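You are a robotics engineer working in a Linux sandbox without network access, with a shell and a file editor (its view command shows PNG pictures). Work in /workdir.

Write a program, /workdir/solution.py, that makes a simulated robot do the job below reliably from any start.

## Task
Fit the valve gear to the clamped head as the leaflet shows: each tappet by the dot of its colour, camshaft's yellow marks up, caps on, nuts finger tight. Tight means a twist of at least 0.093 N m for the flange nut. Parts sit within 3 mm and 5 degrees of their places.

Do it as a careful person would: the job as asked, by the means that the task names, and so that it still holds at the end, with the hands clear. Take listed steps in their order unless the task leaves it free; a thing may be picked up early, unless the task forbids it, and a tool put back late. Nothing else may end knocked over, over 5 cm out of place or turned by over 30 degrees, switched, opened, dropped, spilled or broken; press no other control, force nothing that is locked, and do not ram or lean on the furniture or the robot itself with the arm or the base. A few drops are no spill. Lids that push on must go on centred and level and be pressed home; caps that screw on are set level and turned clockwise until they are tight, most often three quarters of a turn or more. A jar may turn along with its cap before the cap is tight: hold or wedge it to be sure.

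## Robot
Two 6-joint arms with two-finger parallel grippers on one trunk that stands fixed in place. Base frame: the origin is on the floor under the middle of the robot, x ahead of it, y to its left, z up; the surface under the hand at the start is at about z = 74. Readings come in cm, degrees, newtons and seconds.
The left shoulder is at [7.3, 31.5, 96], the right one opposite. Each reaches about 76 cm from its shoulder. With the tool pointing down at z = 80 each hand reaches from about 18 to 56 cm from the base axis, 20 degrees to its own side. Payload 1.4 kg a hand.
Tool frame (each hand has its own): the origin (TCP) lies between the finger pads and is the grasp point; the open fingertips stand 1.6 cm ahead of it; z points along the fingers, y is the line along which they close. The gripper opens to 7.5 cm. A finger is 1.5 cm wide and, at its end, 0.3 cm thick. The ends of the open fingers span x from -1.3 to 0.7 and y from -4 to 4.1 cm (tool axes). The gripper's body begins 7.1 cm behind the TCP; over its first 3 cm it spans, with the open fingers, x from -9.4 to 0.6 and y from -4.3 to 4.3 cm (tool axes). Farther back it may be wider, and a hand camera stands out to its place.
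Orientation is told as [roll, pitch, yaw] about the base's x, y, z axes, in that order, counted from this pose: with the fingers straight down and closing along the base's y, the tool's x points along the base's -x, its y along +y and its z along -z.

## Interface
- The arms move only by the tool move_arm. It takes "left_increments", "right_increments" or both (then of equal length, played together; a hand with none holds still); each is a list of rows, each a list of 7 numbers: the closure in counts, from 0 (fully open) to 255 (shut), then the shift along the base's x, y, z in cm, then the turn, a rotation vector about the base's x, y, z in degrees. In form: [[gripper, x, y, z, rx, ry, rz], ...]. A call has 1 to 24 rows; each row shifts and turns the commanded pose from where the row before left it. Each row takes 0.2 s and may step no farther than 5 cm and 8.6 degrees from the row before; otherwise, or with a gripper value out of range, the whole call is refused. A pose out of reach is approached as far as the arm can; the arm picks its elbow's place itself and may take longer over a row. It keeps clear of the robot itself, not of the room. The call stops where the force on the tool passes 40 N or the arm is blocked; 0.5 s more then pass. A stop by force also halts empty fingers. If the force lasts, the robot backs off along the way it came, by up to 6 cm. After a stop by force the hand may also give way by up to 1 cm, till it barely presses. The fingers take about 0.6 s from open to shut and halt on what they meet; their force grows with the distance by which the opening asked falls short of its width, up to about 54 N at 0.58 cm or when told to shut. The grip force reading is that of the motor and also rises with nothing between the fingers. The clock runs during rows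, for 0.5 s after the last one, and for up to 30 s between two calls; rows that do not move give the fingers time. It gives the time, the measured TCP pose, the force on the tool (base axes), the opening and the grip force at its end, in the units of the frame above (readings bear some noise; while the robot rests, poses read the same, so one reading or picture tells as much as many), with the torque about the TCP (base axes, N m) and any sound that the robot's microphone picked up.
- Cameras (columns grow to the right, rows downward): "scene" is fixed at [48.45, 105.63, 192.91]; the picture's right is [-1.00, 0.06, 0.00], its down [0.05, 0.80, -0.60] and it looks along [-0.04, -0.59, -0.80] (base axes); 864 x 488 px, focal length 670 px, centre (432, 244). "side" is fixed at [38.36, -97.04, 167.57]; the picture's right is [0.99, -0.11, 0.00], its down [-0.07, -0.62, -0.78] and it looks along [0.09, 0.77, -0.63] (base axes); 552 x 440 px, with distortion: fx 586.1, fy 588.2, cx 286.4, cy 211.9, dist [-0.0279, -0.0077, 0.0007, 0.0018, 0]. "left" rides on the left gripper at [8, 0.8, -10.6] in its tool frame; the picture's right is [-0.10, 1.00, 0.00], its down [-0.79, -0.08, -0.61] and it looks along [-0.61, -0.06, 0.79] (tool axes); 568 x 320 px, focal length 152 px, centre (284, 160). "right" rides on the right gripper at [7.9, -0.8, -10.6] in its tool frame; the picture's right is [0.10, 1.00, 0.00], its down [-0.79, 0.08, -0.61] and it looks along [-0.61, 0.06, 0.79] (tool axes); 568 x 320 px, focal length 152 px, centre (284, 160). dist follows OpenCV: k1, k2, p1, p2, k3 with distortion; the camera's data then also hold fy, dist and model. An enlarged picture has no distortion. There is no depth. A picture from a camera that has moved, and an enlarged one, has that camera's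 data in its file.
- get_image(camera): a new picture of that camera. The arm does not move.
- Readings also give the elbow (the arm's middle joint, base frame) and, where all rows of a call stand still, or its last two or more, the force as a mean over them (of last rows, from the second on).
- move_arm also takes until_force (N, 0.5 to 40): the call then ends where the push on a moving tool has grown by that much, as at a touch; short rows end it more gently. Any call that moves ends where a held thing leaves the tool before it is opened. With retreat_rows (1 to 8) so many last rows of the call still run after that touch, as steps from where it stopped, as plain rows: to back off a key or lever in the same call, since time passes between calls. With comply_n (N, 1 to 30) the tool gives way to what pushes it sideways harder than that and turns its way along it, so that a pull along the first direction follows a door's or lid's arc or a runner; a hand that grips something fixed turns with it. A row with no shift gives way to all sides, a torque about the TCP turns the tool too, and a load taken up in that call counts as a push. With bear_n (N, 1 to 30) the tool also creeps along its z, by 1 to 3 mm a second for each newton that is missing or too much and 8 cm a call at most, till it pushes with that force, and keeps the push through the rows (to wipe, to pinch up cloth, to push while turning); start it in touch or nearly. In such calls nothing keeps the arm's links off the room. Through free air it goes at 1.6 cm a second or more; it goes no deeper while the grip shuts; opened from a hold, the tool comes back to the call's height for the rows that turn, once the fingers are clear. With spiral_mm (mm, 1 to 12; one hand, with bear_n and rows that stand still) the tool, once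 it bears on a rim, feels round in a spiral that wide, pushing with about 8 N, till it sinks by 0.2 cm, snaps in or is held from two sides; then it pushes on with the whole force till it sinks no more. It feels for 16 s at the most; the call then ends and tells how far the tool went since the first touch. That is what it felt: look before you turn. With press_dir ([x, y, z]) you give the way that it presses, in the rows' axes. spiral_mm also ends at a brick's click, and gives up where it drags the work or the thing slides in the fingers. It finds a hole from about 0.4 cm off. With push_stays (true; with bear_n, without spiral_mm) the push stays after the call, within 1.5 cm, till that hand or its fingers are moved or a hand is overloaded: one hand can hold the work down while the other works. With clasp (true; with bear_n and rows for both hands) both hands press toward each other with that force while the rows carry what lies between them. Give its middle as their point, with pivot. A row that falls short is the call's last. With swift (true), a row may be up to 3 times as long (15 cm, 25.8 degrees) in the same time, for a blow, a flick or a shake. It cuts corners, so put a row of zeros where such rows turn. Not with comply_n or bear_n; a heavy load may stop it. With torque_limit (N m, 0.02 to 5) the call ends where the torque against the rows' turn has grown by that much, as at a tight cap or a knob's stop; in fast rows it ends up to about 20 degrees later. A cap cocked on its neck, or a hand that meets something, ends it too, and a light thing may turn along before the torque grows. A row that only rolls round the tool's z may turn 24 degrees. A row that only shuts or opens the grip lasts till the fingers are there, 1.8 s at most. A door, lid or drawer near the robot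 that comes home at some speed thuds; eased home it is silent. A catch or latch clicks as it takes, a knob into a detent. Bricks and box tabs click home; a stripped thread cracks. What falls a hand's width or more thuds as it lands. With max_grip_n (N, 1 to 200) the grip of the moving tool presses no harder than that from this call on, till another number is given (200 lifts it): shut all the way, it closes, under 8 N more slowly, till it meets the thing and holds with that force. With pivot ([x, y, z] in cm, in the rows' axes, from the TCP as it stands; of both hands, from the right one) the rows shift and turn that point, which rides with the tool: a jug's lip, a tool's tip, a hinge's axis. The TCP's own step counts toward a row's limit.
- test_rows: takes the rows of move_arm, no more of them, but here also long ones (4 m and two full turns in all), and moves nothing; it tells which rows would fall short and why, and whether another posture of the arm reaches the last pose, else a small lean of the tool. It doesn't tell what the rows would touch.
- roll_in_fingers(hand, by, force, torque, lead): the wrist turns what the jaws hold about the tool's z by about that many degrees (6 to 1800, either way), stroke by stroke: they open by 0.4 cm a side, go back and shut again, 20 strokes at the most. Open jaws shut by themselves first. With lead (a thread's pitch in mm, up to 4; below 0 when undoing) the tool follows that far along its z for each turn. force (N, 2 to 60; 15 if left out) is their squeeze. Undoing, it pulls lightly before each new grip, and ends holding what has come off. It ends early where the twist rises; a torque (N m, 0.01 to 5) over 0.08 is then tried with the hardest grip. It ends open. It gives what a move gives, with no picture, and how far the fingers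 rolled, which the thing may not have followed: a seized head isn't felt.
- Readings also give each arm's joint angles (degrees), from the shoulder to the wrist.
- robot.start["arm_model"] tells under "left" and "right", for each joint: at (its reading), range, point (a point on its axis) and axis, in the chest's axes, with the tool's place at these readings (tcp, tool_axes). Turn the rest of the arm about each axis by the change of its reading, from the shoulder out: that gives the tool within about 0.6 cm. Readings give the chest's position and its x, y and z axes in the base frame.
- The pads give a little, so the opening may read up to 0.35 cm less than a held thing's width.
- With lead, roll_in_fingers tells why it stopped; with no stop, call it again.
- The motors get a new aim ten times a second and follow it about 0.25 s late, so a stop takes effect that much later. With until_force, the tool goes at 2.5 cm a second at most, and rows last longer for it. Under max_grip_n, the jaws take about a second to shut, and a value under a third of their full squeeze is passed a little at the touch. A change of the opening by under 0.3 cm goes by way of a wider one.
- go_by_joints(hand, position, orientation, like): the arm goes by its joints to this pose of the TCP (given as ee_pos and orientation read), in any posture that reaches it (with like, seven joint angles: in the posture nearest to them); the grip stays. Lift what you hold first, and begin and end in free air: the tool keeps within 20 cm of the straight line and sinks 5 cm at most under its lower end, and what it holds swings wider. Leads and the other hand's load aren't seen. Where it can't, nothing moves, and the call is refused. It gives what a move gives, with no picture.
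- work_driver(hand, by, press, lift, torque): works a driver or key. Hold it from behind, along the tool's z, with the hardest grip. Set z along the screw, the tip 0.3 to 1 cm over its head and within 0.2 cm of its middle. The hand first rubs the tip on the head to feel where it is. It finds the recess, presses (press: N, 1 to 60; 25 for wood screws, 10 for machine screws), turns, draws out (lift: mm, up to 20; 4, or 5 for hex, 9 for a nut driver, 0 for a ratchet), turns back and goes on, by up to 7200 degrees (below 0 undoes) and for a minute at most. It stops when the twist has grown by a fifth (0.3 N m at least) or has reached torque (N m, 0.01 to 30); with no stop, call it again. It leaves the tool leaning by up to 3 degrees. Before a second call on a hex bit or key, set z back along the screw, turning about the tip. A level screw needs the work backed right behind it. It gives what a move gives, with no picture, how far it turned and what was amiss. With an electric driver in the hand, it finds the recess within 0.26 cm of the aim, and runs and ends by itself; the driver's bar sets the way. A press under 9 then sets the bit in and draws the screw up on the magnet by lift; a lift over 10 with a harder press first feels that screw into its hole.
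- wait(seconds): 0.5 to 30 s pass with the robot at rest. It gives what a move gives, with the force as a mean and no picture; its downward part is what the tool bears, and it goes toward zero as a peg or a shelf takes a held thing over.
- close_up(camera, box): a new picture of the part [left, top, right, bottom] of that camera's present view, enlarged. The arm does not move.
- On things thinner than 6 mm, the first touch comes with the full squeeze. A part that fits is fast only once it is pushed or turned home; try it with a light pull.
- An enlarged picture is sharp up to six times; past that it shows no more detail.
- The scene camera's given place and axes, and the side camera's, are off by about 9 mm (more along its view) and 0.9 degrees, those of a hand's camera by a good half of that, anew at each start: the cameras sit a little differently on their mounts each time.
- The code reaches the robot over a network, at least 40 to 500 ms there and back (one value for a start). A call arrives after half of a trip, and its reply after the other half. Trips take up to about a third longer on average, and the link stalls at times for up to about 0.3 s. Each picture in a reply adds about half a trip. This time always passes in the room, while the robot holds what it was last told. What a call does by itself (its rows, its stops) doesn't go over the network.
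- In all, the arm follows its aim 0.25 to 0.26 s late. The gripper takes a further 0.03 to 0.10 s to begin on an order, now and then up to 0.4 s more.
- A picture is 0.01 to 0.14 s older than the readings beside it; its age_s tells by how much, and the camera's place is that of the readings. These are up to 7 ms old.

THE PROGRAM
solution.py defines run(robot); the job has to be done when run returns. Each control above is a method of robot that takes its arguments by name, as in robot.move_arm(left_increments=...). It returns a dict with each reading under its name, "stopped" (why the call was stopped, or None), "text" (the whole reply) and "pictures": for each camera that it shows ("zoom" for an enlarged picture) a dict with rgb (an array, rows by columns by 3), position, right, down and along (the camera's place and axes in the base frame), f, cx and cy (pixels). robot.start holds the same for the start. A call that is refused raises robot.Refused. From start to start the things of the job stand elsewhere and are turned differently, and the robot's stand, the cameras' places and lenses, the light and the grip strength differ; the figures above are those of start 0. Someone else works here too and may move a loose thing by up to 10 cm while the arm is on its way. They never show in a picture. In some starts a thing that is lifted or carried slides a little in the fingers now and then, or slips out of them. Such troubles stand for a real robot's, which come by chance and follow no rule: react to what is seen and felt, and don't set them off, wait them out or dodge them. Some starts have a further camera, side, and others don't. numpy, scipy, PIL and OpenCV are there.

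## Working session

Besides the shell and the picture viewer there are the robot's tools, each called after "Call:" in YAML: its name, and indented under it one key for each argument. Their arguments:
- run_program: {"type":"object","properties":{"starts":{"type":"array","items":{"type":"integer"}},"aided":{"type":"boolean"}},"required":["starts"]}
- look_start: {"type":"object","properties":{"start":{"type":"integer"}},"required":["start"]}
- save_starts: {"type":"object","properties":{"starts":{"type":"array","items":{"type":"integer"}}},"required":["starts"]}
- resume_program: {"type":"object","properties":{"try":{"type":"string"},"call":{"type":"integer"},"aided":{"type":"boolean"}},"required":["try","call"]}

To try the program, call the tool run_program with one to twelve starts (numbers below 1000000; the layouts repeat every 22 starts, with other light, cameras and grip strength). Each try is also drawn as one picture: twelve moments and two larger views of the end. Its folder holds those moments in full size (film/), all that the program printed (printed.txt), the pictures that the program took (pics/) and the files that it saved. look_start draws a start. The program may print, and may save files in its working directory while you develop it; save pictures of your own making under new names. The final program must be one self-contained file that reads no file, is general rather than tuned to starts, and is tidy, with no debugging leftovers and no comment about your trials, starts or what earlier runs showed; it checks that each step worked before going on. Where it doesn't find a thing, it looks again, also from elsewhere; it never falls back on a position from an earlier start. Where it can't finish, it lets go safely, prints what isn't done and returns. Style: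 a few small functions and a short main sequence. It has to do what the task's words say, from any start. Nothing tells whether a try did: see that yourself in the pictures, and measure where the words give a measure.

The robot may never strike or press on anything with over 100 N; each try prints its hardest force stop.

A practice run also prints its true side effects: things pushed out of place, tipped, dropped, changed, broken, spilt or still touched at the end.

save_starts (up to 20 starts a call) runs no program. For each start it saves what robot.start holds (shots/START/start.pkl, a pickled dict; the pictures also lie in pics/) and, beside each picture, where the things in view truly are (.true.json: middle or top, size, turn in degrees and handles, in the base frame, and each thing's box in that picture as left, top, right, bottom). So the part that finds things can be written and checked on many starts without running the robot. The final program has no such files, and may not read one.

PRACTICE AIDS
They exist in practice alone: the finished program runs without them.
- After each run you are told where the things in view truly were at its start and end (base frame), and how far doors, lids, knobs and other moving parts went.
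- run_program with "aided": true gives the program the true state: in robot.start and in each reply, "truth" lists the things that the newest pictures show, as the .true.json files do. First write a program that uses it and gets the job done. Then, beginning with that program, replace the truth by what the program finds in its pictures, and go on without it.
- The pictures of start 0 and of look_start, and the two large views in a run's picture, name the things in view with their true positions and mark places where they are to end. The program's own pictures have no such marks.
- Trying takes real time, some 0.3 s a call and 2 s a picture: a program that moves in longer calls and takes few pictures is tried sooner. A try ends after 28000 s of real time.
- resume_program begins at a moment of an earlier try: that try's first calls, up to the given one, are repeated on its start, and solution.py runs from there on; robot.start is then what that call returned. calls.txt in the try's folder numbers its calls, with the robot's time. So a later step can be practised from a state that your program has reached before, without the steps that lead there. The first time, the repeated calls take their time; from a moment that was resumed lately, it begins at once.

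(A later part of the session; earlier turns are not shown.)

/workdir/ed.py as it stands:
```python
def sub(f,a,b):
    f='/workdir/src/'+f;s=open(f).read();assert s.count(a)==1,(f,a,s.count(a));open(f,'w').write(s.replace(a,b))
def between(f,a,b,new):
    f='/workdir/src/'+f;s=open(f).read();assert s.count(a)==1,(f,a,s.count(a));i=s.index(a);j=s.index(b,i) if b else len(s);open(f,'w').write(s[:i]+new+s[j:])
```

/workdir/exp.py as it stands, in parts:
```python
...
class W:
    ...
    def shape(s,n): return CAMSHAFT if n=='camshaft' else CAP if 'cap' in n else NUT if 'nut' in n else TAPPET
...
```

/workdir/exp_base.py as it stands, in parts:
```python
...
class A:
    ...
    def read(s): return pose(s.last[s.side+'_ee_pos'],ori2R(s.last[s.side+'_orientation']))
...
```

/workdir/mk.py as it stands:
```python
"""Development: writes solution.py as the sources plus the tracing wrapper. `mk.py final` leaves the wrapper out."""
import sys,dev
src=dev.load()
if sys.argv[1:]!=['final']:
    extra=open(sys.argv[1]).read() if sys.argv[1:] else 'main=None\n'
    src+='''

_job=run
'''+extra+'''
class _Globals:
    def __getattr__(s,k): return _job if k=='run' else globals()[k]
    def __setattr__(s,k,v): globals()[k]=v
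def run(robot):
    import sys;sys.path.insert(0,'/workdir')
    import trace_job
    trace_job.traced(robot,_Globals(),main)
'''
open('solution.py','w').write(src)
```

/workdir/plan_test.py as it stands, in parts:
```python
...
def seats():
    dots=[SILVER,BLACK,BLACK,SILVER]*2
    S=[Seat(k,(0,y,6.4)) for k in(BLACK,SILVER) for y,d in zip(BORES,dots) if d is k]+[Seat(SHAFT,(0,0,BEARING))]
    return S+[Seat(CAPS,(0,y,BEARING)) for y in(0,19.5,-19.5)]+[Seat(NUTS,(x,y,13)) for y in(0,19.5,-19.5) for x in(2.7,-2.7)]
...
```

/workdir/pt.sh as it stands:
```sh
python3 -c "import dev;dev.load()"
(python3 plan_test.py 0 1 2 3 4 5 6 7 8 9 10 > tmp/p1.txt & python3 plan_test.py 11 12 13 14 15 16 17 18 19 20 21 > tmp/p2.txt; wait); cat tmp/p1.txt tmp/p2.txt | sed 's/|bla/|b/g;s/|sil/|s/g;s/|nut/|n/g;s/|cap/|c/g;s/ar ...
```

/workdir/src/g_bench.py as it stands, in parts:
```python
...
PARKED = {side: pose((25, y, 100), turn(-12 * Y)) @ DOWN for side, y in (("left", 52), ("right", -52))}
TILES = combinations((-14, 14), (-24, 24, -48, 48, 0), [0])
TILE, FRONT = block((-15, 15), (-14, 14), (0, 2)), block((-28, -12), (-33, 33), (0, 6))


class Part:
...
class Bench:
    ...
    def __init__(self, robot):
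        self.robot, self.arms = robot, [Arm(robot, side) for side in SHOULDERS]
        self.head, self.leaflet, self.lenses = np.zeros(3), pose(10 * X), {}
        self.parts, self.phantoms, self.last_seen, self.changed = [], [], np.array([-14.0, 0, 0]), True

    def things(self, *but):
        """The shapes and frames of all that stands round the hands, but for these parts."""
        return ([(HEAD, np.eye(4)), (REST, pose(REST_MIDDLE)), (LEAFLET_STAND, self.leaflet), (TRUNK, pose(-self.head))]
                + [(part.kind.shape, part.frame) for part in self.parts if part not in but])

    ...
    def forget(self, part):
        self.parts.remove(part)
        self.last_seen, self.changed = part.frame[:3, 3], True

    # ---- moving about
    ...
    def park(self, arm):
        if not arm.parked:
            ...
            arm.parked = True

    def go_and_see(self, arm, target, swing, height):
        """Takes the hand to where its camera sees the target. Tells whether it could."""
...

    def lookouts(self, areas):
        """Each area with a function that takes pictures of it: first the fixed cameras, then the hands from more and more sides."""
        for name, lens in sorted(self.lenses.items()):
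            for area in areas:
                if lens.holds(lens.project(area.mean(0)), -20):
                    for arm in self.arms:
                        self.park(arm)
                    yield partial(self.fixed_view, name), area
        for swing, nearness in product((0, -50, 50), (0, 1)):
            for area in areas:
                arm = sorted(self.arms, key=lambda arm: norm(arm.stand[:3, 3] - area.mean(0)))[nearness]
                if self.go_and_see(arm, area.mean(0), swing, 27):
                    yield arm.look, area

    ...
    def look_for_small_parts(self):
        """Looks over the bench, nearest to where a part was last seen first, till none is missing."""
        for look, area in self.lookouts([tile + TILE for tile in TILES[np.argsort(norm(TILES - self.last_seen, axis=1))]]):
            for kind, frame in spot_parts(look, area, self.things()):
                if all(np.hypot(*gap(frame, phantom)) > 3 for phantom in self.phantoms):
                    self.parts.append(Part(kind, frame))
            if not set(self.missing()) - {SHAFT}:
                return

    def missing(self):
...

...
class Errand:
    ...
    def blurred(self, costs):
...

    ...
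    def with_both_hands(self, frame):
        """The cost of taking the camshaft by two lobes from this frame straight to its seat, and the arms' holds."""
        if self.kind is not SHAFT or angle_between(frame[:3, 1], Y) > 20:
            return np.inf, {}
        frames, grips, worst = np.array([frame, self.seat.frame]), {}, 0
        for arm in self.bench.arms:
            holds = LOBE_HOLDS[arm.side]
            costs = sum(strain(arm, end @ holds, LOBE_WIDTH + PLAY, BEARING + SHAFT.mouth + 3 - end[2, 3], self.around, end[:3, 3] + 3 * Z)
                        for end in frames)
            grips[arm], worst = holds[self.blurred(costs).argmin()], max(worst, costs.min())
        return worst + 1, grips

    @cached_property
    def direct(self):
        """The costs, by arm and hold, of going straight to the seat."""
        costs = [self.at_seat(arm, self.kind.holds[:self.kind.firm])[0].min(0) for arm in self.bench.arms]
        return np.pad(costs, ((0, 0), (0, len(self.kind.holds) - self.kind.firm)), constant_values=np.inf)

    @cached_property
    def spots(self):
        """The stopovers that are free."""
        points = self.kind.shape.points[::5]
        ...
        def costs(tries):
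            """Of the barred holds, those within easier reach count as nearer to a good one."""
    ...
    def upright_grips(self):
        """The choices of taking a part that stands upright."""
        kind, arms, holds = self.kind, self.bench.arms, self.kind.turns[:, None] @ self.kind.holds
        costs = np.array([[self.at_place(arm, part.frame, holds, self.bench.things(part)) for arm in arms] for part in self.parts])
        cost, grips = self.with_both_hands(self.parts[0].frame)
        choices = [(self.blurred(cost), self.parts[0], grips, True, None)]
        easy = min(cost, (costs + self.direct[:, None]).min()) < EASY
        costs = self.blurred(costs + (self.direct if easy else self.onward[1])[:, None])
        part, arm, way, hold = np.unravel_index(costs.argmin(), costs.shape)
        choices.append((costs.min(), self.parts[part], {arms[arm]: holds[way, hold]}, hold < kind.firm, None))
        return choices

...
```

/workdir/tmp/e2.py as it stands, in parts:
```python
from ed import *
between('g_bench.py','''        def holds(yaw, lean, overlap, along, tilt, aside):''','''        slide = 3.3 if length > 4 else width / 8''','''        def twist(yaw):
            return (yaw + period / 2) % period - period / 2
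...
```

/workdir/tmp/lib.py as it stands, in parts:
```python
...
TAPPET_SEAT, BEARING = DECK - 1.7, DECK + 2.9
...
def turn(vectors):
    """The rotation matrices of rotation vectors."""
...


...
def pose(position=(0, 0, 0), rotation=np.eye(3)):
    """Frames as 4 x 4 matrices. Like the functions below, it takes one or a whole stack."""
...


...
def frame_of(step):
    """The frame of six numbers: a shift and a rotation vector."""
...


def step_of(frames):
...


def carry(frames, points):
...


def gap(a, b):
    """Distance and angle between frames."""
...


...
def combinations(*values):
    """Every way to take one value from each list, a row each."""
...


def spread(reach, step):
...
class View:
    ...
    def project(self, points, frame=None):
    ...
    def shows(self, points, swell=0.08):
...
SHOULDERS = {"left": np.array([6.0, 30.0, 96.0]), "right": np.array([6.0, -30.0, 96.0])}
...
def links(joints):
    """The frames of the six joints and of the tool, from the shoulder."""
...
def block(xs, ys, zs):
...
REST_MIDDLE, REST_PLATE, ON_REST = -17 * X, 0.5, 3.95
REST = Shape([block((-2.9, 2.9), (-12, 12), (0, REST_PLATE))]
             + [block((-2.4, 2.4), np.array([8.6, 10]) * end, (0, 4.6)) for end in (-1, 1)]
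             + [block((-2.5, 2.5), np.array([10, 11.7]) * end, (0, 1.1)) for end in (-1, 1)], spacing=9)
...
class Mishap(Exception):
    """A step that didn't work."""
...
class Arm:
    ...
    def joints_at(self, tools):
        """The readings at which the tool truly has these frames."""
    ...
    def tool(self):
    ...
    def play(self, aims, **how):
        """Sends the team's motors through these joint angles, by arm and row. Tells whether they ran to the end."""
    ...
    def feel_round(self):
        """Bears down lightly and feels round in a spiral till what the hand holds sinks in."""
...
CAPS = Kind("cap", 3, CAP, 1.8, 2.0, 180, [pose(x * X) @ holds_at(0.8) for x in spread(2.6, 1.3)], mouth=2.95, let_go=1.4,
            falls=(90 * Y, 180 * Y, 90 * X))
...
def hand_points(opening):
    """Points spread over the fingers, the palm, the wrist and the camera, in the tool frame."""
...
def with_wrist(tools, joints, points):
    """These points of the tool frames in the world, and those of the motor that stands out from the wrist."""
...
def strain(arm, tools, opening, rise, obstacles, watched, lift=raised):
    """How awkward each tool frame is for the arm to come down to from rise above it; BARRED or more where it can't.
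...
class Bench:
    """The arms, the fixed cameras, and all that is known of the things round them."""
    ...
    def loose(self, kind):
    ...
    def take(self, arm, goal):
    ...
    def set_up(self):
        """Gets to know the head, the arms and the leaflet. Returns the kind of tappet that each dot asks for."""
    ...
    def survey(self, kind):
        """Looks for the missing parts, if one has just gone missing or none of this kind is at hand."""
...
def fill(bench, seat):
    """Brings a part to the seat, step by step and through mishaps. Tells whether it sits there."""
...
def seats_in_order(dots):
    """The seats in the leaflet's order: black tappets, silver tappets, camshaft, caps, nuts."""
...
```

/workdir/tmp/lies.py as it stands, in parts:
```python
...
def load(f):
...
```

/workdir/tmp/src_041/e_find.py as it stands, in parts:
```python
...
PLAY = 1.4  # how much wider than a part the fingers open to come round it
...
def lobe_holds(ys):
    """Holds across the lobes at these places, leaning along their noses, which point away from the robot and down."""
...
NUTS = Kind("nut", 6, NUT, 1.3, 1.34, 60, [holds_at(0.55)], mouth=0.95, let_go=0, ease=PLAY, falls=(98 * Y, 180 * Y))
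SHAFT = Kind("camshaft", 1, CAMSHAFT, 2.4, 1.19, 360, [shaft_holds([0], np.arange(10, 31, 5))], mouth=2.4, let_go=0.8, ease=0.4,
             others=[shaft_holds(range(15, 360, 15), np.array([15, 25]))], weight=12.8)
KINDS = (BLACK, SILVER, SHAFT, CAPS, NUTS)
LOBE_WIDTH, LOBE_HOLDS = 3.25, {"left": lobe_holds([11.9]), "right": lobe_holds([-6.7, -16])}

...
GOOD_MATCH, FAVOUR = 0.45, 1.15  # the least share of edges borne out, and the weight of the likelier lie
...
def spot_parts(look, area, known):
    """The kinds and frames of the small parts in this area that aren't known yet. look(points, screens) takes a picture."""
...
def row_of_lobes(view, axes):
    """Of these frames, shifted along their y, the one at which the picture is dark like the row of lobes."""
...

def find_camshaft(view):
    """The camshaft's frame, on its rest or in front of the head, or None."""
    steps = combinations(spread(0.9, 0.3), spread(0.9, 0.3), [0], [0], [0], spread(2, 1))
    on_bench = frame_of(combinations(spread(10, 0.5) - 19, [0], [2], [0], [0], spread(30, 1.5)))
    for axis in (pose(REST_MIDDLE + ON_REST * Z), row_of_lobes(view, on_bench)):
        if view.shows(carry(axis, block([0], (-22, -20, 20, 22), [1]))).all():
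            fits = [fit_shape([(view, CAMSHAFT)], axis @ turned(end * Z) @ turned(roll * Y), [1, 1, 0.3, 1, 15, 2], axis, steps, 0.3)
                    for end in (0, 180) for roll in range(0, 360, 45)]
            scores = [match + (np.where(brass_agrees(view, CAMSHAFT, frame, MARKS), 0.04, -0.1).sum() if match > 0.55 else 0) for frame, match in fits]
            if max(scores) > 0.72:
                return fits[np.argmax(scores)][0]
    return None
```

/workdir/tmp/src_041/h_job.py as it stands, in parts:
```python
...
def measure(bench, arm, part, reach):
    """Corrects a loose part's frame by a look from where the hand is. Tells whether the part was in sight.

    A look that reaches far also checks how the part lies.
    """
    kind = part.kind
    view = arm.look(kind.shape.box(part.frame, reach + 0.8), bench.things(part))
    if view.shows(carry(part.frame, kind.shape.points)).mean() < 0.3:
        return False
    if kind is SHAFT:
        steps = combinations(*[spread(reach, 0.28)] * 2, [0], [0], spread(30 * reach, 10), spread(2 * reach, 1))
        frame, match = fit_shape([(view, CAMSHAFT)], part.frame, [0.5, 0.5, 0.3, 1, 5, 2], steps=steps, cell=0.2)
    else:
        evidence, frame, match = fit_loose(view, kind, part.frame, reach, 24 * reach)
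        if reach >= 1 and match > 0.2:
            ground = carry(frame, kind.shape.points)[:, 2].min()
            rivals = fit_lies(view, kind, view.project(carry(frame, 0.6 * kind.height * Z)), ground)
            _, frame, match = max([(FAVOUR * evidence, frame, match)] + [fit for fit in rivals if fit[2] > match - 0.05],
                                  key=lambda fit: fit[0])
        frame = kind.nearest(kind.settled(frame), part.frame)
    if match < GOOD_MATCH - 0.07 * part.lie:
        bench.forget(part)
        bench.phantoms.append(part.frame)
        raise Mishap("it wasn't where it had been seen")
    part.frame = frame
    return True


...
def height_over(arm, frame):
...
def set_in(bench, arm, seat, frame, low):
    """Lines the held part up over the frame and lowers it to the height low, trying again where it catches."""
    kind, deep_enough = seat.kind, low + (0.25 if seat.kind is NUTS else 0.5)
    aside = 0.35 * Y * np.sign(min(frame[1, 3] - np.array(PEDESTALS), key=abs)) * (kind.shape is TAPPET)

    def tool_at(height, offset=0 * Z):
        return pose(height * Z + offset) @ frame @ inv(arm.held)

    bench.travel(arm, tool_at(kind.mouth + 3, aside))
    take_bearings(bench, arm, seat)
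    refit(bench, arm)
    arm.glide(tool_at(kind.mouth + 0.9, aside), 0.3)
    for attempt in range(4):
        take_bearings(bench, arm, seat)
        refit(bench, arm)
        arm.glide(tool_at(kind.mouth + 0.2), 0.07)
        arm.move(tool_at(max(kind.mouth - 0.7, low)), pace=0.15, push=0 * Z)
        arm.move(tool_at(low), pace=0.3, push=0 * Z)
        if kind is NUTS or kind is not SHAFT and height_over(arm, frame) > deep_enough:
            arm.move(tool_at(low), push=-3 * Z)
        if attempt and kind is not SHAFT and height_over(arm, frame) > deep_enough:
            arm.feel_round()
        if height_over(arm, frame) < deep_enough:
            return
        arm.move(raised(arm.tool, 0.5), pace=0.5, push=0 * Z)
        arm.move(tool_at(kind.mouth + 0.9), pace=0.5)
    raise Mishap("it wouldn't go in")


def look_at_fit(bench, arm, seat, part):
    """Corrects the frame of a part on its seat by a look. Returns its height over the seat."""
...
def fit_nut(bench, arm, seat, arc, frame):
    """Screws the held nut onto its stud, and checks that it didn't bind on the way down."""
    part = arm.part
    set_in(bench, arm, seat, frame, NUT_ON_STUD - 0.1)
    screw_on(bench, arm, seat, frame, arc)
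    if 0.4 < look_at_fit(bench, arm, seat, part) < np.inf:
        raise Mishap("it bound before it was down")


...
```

```bash
cd /workdir && cat > tmp/both.py <<'EOF'
import re,glob,sys
sys.path.insert(0,'/workdir')
from tmp.lib import *
from scipy.spatial.distance import cdist
np.set_printoptions(precision=1,suppress=True,linewidth=200)
for f in sorted(glob.glob('runs/0[234]*/log.txt')):
    L=open(f).read().split('\n')
    for i,l in enumerate(L[:-1]):
        if 'PICK left camshaft' in l and 'PICK right camshaft' in L[i+1] and l.split()[0]==L[i+1].split()[0]:
            try: J=[np.array(re.findall(r'-?\d+\.?\d*',x.split('lean')[1]),float)[1:] for x in (l,L[i+1])]
            except Exception: continue
            if len(J[0])!=6: continue
            T=[pose(SHOULDERS[s])@links(j)[-1] for s,j in zip(SHOULDERS,J)]
            P=[with_wrist(t,j,hand_points(4.6)) for t,j in zip(T,J)]
            D=cdist(*P);a,b=np.unravel_index(D.argmin(),D.shape)
            W=[np.array([(pose(SHOULDERS[s])@F)[:3,3] for F in links(j)[3:6]]) for s,j in zip(SHOULDERS,J)]
            bad=sum('meet the other' in x for x in L[i:i+14])
            print(f[5:-8],J[0],J[1],'tcp %.1f'%norm(T[0][:3,3]-T[1][:3,3]),'min %.1f'%D.min(),carry(inv(T[0]),P[0][a]),carry(inv(T[1]),P[1][b]),norm(W[0]-W[1],axis=1),'BAD'*bad)
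EOF
python3 tmp/both.py
```

```text
032_start10 [-31.  26. 127.   2.  -1.  60.] [ 31.  25. 128.   4.  -9. -61.] tcp 29.9 min 8.2 [-12.8   6.7 -12.6] [-13.3  -6.5 -13.3] [29.3 26.2 26.2] 
032_start15 [-28.  14. 146.  -9.  -4.  64.] [ 45.  23. 130.   4. -15. -48.] tcp 27.8 min 7.3 [-12.1   7.4 -12.4] [-14.7  -4.2 -13.8] [29.1 25.4 25.4] 
032_start21 [  4.  10. 152.  -8.  -2. -88.] [ 53.  33. 113.  11. -12. -44.] tcp 28.2 min 6.6 [ 10.2  -2.6 -12.7] [-14.9  -3.5 -13.5] [33.4 31.3 31.3] 
032_start29 [-32.  16. 143.  -5.   3.  62.] [ 47.  27. 126.   9. -19. -45.] tcp 27.5 min 3.7 [-11.6   4.6 -12.8] [-15.1  -3.5 -14.2] [25.2 21.8 21.8] 
032_start37 [-31.  15. 144.  -5.   2.  62.] [ 45.  23. 130.   3. -14. -49.] tcp 27.5 min 5.2 [-12.7   6.9 -12.8] [-14.6  -4.4 -13.7] [27.7 23.9 23.9] 
032_start4 [-41.  22. 148. -20.  24.  53.] [ 61.  34. 121.  -5. -31. -40.] tcp 18.3 min 0.7 [-9.6 -4.7 -5.9] [-8.8  4.2 -4.3] [17.1 11.6 11.6] 
032_start4 [ -24.   19.  160.  -36.   15. -112.] [ 59.  32. 128. -17. -28. -45.] tcp 18.1 min 0.7 [ 10.2   1.3 -12.7] [ -9.6  -0.  -10. ] [27.4 21.8 21.8] 
032_start6 [-38.  16. 141.  -9.   1.  55.] [ 48.  30. 119.  13. -15. -47.] tcp 19.0 min 0.7 [ -9.6   4.7 -10. ] [-13.4  -5.3 -13.3] [20.7 16.5 16.5] 
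032_start7 [-31.  16. 142.  -3.   2.  63.] [ 45.  24. 128.   7. -14. -48.] tcp 27.6 min 4.8 [-12.6   7.  -12.8] [-14.7  -4.2 -13.7] [26.7 23.3 23.3] 
036_start70 [-24.  18. 134.  10.  -9.  64.] [ 40.  24. 124.  12.  -1. -53.] tcp 27.3 min 9.4 [-11.8   7.5 -12.1] [-13.7  -5.5 -12.7] [29.3 26.7 26.7] 
036_start72 [-38.  17. 140.  -8.   1.  55.] [ 48.  30. 119.  12. -15. -47.] tcp 18.6 min 1.0 [ -9.6   4.7 -10. ] [-13.4  -5.3 -13.3] [20.4 16.1 16.1] BADBAD
036_start73 [-31.  16. 142.  -3.   3.  62.] [ 45.  24. 128.   6. -14. -48.] tcp 27.6 min 4.7 [-12.8   6.9 -12.8] [-14.7  -4.2 -13.7] [26.7 23.2 23.2] 
036_start76 [-32.  27. 126.   1.  -0.  60.] [ 32.  26. 127.   3.  -9. -61.] tcp 28.1 min 6.5 [-12.9   6.7 -12.6] [-13.3  -6.5 -13.3] [27.9 24.6 24.6] 
036_start81 [-29.  14. 146.  -9.  -4.  64.] [ 45.  24. 130.   3. -14. -49.] tcp 27.0 min 6.6 [-12.1   7.4 -12.4] [-14.6  -4.4 -13.7] [28.7 24.9 24.9] 
036_start87 [  4.  12. 151.  -8.  -2. -88.] [ 53.  33. 112.  12. -12. -44.] tcp 28.0 min 6.8 [ 10.2  -2.6 -12.7] [-14.9  -3.5 -13.5] [33.2 31.1 31.1] 
041_start136 [-36.  19. 154. -31.  13.  60.] [ 61.  34. 120.  -5. -31. -40.] tcp 17.4 min 0.4 [-9.6 -4.7 -5.9] [-9.4  4.5 -4.6] [19.8 13.9 13.9] BAD
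041_start138 [-40.  19. 138.  -4.   6.  53.] [ 48.  31. 118.  13. -14. -47.] tcp 19.0 min 1.0 [ -7.7   3.7 -12.7] [-14.8  -4.  -13.7] [18.9 14.9 14.9] BADBADBADBAD
041_start138 [-41.  18. 138.  -5.   7.  52.] [ 49.  33. 114.  18. -19. -45.] tcp 18.7 min 0.9 [ -9.6   4.7 -10. ] [-10.6  -4.4 -12.8] [17.3 13.4 13.4] BADBADBADBAD
041_start138 [-39.  16. 143. -11.   3.  55.] [ 50.  33. 115.  16. -20. -45.] tcp 18.8 min 0.9 [ -7.5   4.7 -10. ] [-13.8  -4.8 -13.6] [19.1 14.9 14.9] BADBADBAD
041_start138 [-37.  15. 148. -19.  -2.  57.] [ 34.  19. 142.  -7.  -7. -62.] tcp 28.7 min 10.8 [-13.1   6.3 -12.5] [-13.   -6.7 -13.1] [33.5 29.  29. ] 
041_start139 [ -20.   15.  146.   -2.    7. -108.] [ 44.  24. 128.   7. -14. -49.] tcp 27.8 min 5.4 [ 10.2  -2.6 -12.7] [-14.6  -4.4 -13.7] [31.8 29.1 29.1] 
041_start142 [-29.  26. 128.  -2.  -6.  62.] [ 32.  26. 126.   4. -10. -60.] tcp 28.4 min 8.5 [-12.2   7.2 -12.2] [-13.4  -6.3 -13.4] [29.5 26.2 26.2] 
```

```bash
cd /workdir && cat > tmp/e3.py <<'EOF'
from ed import *
between('g_bench.py','''        frames, grips, worst = np.array([frame, self.seat.frame]), {}, 0''','''    @cached_property
    def direct''','''        arms, costs, ys = self.bench.arms, [], []
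        for arm, holds in zip(arms, LOBE_HOLDS):
            costs.append(self.blurred(sum(
                strain(arm, end @ holds, LOBE_WIDTH + PLAY, BEARING + SHAFT.mouth + 3 - end[2, 3], self.around, end[:3, 3] + 3 * Z)
                for end in (frame, self.seat.frame))))
            ys.append(with_wrist(frame @ holds, arm.joints_at(frame @ holds), hand_points(LOBE_WIDTH))[..., 1])
        crowding = np.maximum(3 - (ys[0].min(1)[:, None] - ys[1].max(1)), 0)
        left, right = np.unravel_index((costs[0][:, None] + costs[1] + crowding).argmin(), crowding.shape)
        return (max(costs[0][left], costs[1][right]) + crowding[left, right] + 1,
                dict(zip(arms, (LOBE_HOLDS[0][left], LOBE_HOLDS[1][right]))))

''')
sub('g_bench.py','choices = [(self.blurred(cost), self.parts[0], grips, True, None)]','choices = [(cost, self.parts[0], grips, True, None)]')
sub('e_find.py','''LOBE_WIDTH, LOBE_HOLDS = 3.25, {"left": lobe_holds([11.9]), "right": lobe_holds([-6.7, -16])}''',
 '''LOBE_WIDTH, LOBE_HOLDS = 3.25, (lobe_holds([11.9]), lobe_holds([-6.7, -16]))  # the left hand's and the right hand's''')
# a wider second look
sub('h_job.py','''    A look that reaches far also checks how the part lies.
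''','''    A look that reaches far also checks how the part lies, and is followed by a wider one if it finds nothing.
''')
sub('h_job.py','''    if match < GOOD_MATCH - 0.07 * part.lie:
        bench.forget(part)
        bench.phantoms.append(part.frame)
        raise Mishap("it wasn't where it had been seen")
    part.frame = frame
    return True
''','''    if match > GOOD_MATCH - 0.07 * part.lie:
        part.frame = frame
        return True
    if 1 <= reach < 2:
        return measure(bench, arm, part, 2.0)
    bench.forget(part)
    bench.phantoms.append(part.frame)
    raise Mishap("it wasn't where it had been seen")
''')
# a nut that may only sit on the stud's tip
sub('h_job.py','''    kind, deep_enough = seat.kind, low + (0.25 if seat.kind is NUTS else 0.5)
''','''    kind, surely_in = seat.kind, low + (0.17 if seat.kind is NUTS else 0.45)
''')
sub('h_job.py','''        if kind is NUTS or kind is not SHAFT and height_over(arm, frame) > deep_enough:''','''        if kind is NUTS or kind is not SHAFT and height_over(arm, frame) > surely_in:''')
sub('h_job.py','''        if attempt and kind is not SHAFT and height_over(arm, frame) > deep_enough:
            arm.feel_round()
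        if height_over(arm, frame) < deep_enough:
''','''        if attempt and kind is not SHAFT and height_over(arm, frame) > surely_in:
            arm.feel_round()
        if height_over(arm, frame) < surely_in + 0.08 * bool(attempt):
''')
sub('h_job.py','if 0.4 < look_at_fit(bench, arm, seat, part) < np.inf:','if 0.5 < look_at_fit(bench, arm, seat, part) < np.inf:')
# the camshaft is looked for where it was last
sub('g_bench.py','''TILES = combinations((-14, 14), (-24, 24, -48, 48, 0), [0])
TILE, FRONT = block((-15, 15), (-14, 14), (0, 2)), block((-28, -12), (-33, 33), (0, 6))
''','''TILES, TILE = pose(combinations((-14, 14), (-24, 24, -48, 48, 0), [0])), block((-15, 15), (-14, 14), (0, 2))
STRIPS, STRIP = pose(combinations([-19], (0, -27, 27), [0])), block((-9, 7), (-33, 33), (0, 6))
''')
sub('g_bench.py','self.changed = [], [], np.array([-14.0, 0, 0]), True','self.changed = [], [], STRIPS[0], True')
sub('g_bench.py','''        self.last_seen, self.changed = part.frame[:3, 3], True
''','''        heading = np.degrees(np.arctan2(-part.frame[0, 1], part.frame[1, 1]))
        self.last_seen, self.changed = pose(part.frame[:3, 3] * (1, 1, 0), turn(heading * Z)), True
''')
between('g_bench.py','    def lookouts(self, areas):','''                if all(np.hypot(*gap(frame, phantom))''','''    def lookouts(self, places):
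        """Each of these frames with a function that takes pictures there: first the fixed cameras, then the hands from more and more sides."""
        for name, lens in sorted(self.lenses.items()):
            for place in places:
                if lens.holds(lens.project(place[:3, 3]), -20):
                    for arm in self.arms:
                        self.park(arm)
                    yield partial(self.fixed_view, name), place
        for swing, nearness, place in product((0, -50, 50), (0, 1), places):
            arm = sorted(self.arms, key=lambda arm: gap(arm.stand, place)[0])[nearness]
            if self.go_and_see(arm, place[:3, 3] + Z, swing, 27):
                yield arm.look, place

    def look_for_camshaft(self):
        """Looks where a part was last seen, and all along the front of the head."""
        for look, place in self.lookouts([self.last_seen, *STRIPS]):
            frame = find_camshaft(look(carry(place, STRIP), [thing for thing in self.things() if thing[0] is not REST]), place)
            if frame is not None:
                self.parts.append(Part(SHAFT, frame))
                return

    def look_for_small_parts(self):
        """Looks over the bench, nearest to where a part was last seen first, till none is missing."""
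        for look, place in self.lookouts(TILES[np.argsort(gap(TILES, self.last_seen)[0])]):
            for kind, frame in spot_parts(look, carry(place, TILE), self.things()):
''')
between('e_find.py','def find_camshaft(view):','''        if view.shows(carry(axis, block([0], (-22''','''def find_camshaft(view, place):
    """The camshaft's frame, near this frame on the bench or in a cradle there, or None."""
    steps = combinations(spread(0.9, 0.3), spread(0.9, 0.3), [0], [0], [0], spread(2, 1))
    cradles = [cradle for cradle in pose([REST_MIDDLE + ON_REST * Z, BEARING * Z]) if norm((cradle - place)[:2, 3]) < 8]
    on_bench = place @ frame_of(combinations(spread(10, 0.5), [0], [2], [0], [0], spread(30, 1.5)))
    for axis in (*cradles, row_of_lobes(view, on_bench)):
''')
EOF
PYTHONPATH=. python3 tmp/e3.py && python3 -c "import dev;dev.load()" && grep -n "FRONT\b\|last_seen\|LOBE_HOLDS" src/*.py x*.py trace_job.py | grep -v FINGER
```

```text
src/e_find.py:85:LOBE_WIDTH, LOBE_HOLDS = 3.25, (lobe_holds([11.9]), lobe_holds([-6.7, -16]))  # the left hand's and the right hand's
src/g_bench.py:23:        self.parts, self.phantoms, self.last_seen, self.changed = [], [], STRIPS[0], True
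src/g_bench.py:36:        self.last_seen, self.changed = pose(part.frame[:3, 3] * (1, 1, 0), turn(heading * Z)), True
src/g_bench.py:151:        for look, place in self.lookouts([self.last_seen, *STRIPS]):
src/g_bench.py:159:        for look, place in self.lookouts(TILES[np.argsort(gap(TILES, self.last_seen)[0])]):
src/g_bench.py:266:        for arm, holds in zip(arms, LOBE_HOLDS):
src/g_bench.py:274:                dict(zip(arms, (LOBE_HOLDS[0][left], LOBE_HOLDS[1][right]))))
```

```bash
cd /workdir && cat x6.py; cat > x8.py <<'EOF'
def main(robot):
    bench=Bench(robot);seats=seats_in_order(bench.set_up());bench.survey(CAPS)
    caps=bench.loose(CAPS)
    far=[p for p in caps if p.frame[0,3]>17 and abs(p.frame[1,3]+31.5)<2]
    if far and abs(bench.head[1]+20)<2.5:
        for p in caps:
            if p is not far[0]: p.fitted=True
        print(fill(bench,seats[9]));return
    rng=np.random.default_rng(int(abs(bench.head[0])*1e4));take=Bench.take;left=[1]
    def dropping(b,arm,goal):
        if not(arm.part and left): return take(b,arm,goal)
        left.pop();play=arm.play
        def cut(aims,**how):
            del arm.play
            n=max(int(rng.uniform(.05,.75)*aims.shape[1]),1);play(aims[:,:n],**how)
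            log('DROP at',n,'of',aims.shape[1],step_of(arm.tool@arm.held),'team',len(arm.team))
            who=arm.team[rng.integers(len(arm.team))]
            who.closure=100;play([[a.aim] for a in arm.team]);play([[a.aim] for a in arm.team])
            who.opening=0;arm.stopped='dropped';return False
        arm.play=cut;take(b,arm,goal)
    Bench.take=dropping
    print(fill(bench,seats[8]))
    for a in bench.arms: bench.park(a)
EOF
python3 mk.py x8.py; (bash pt.sh > tmp/pt.out 2>&1 &)
```

```text
def main(robot):
    b=Bench(robot);seats=seats_in_order(b.set_up());b.survey(BLACK)
    far=max(b.parts,key=lambda p:p.frame[0,3]*(p.kind.shape is TAPPET))
    for p in b.parts: p.fitted=p is not far
    b.parts.sort(key=lambda p:p is not far)
    global differential_evolution
    D=differential_evolution
    def de(*a,**k):
        r=D(*a,**k)
        if r.fun<1000: log('   DE',r.x,round(r.fun,1),r.nit)
        return r
    differential_evolution=de
    seat=[s for s in seats if s.kind is far.kind][-1]
    for k in range(3):
        try:
            if k: recover(b,seat)
            b.survey(seat.kind);next_step(b,seat,Errand(b,seat,k));return
        except Mishap as m: log('##',m)
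```

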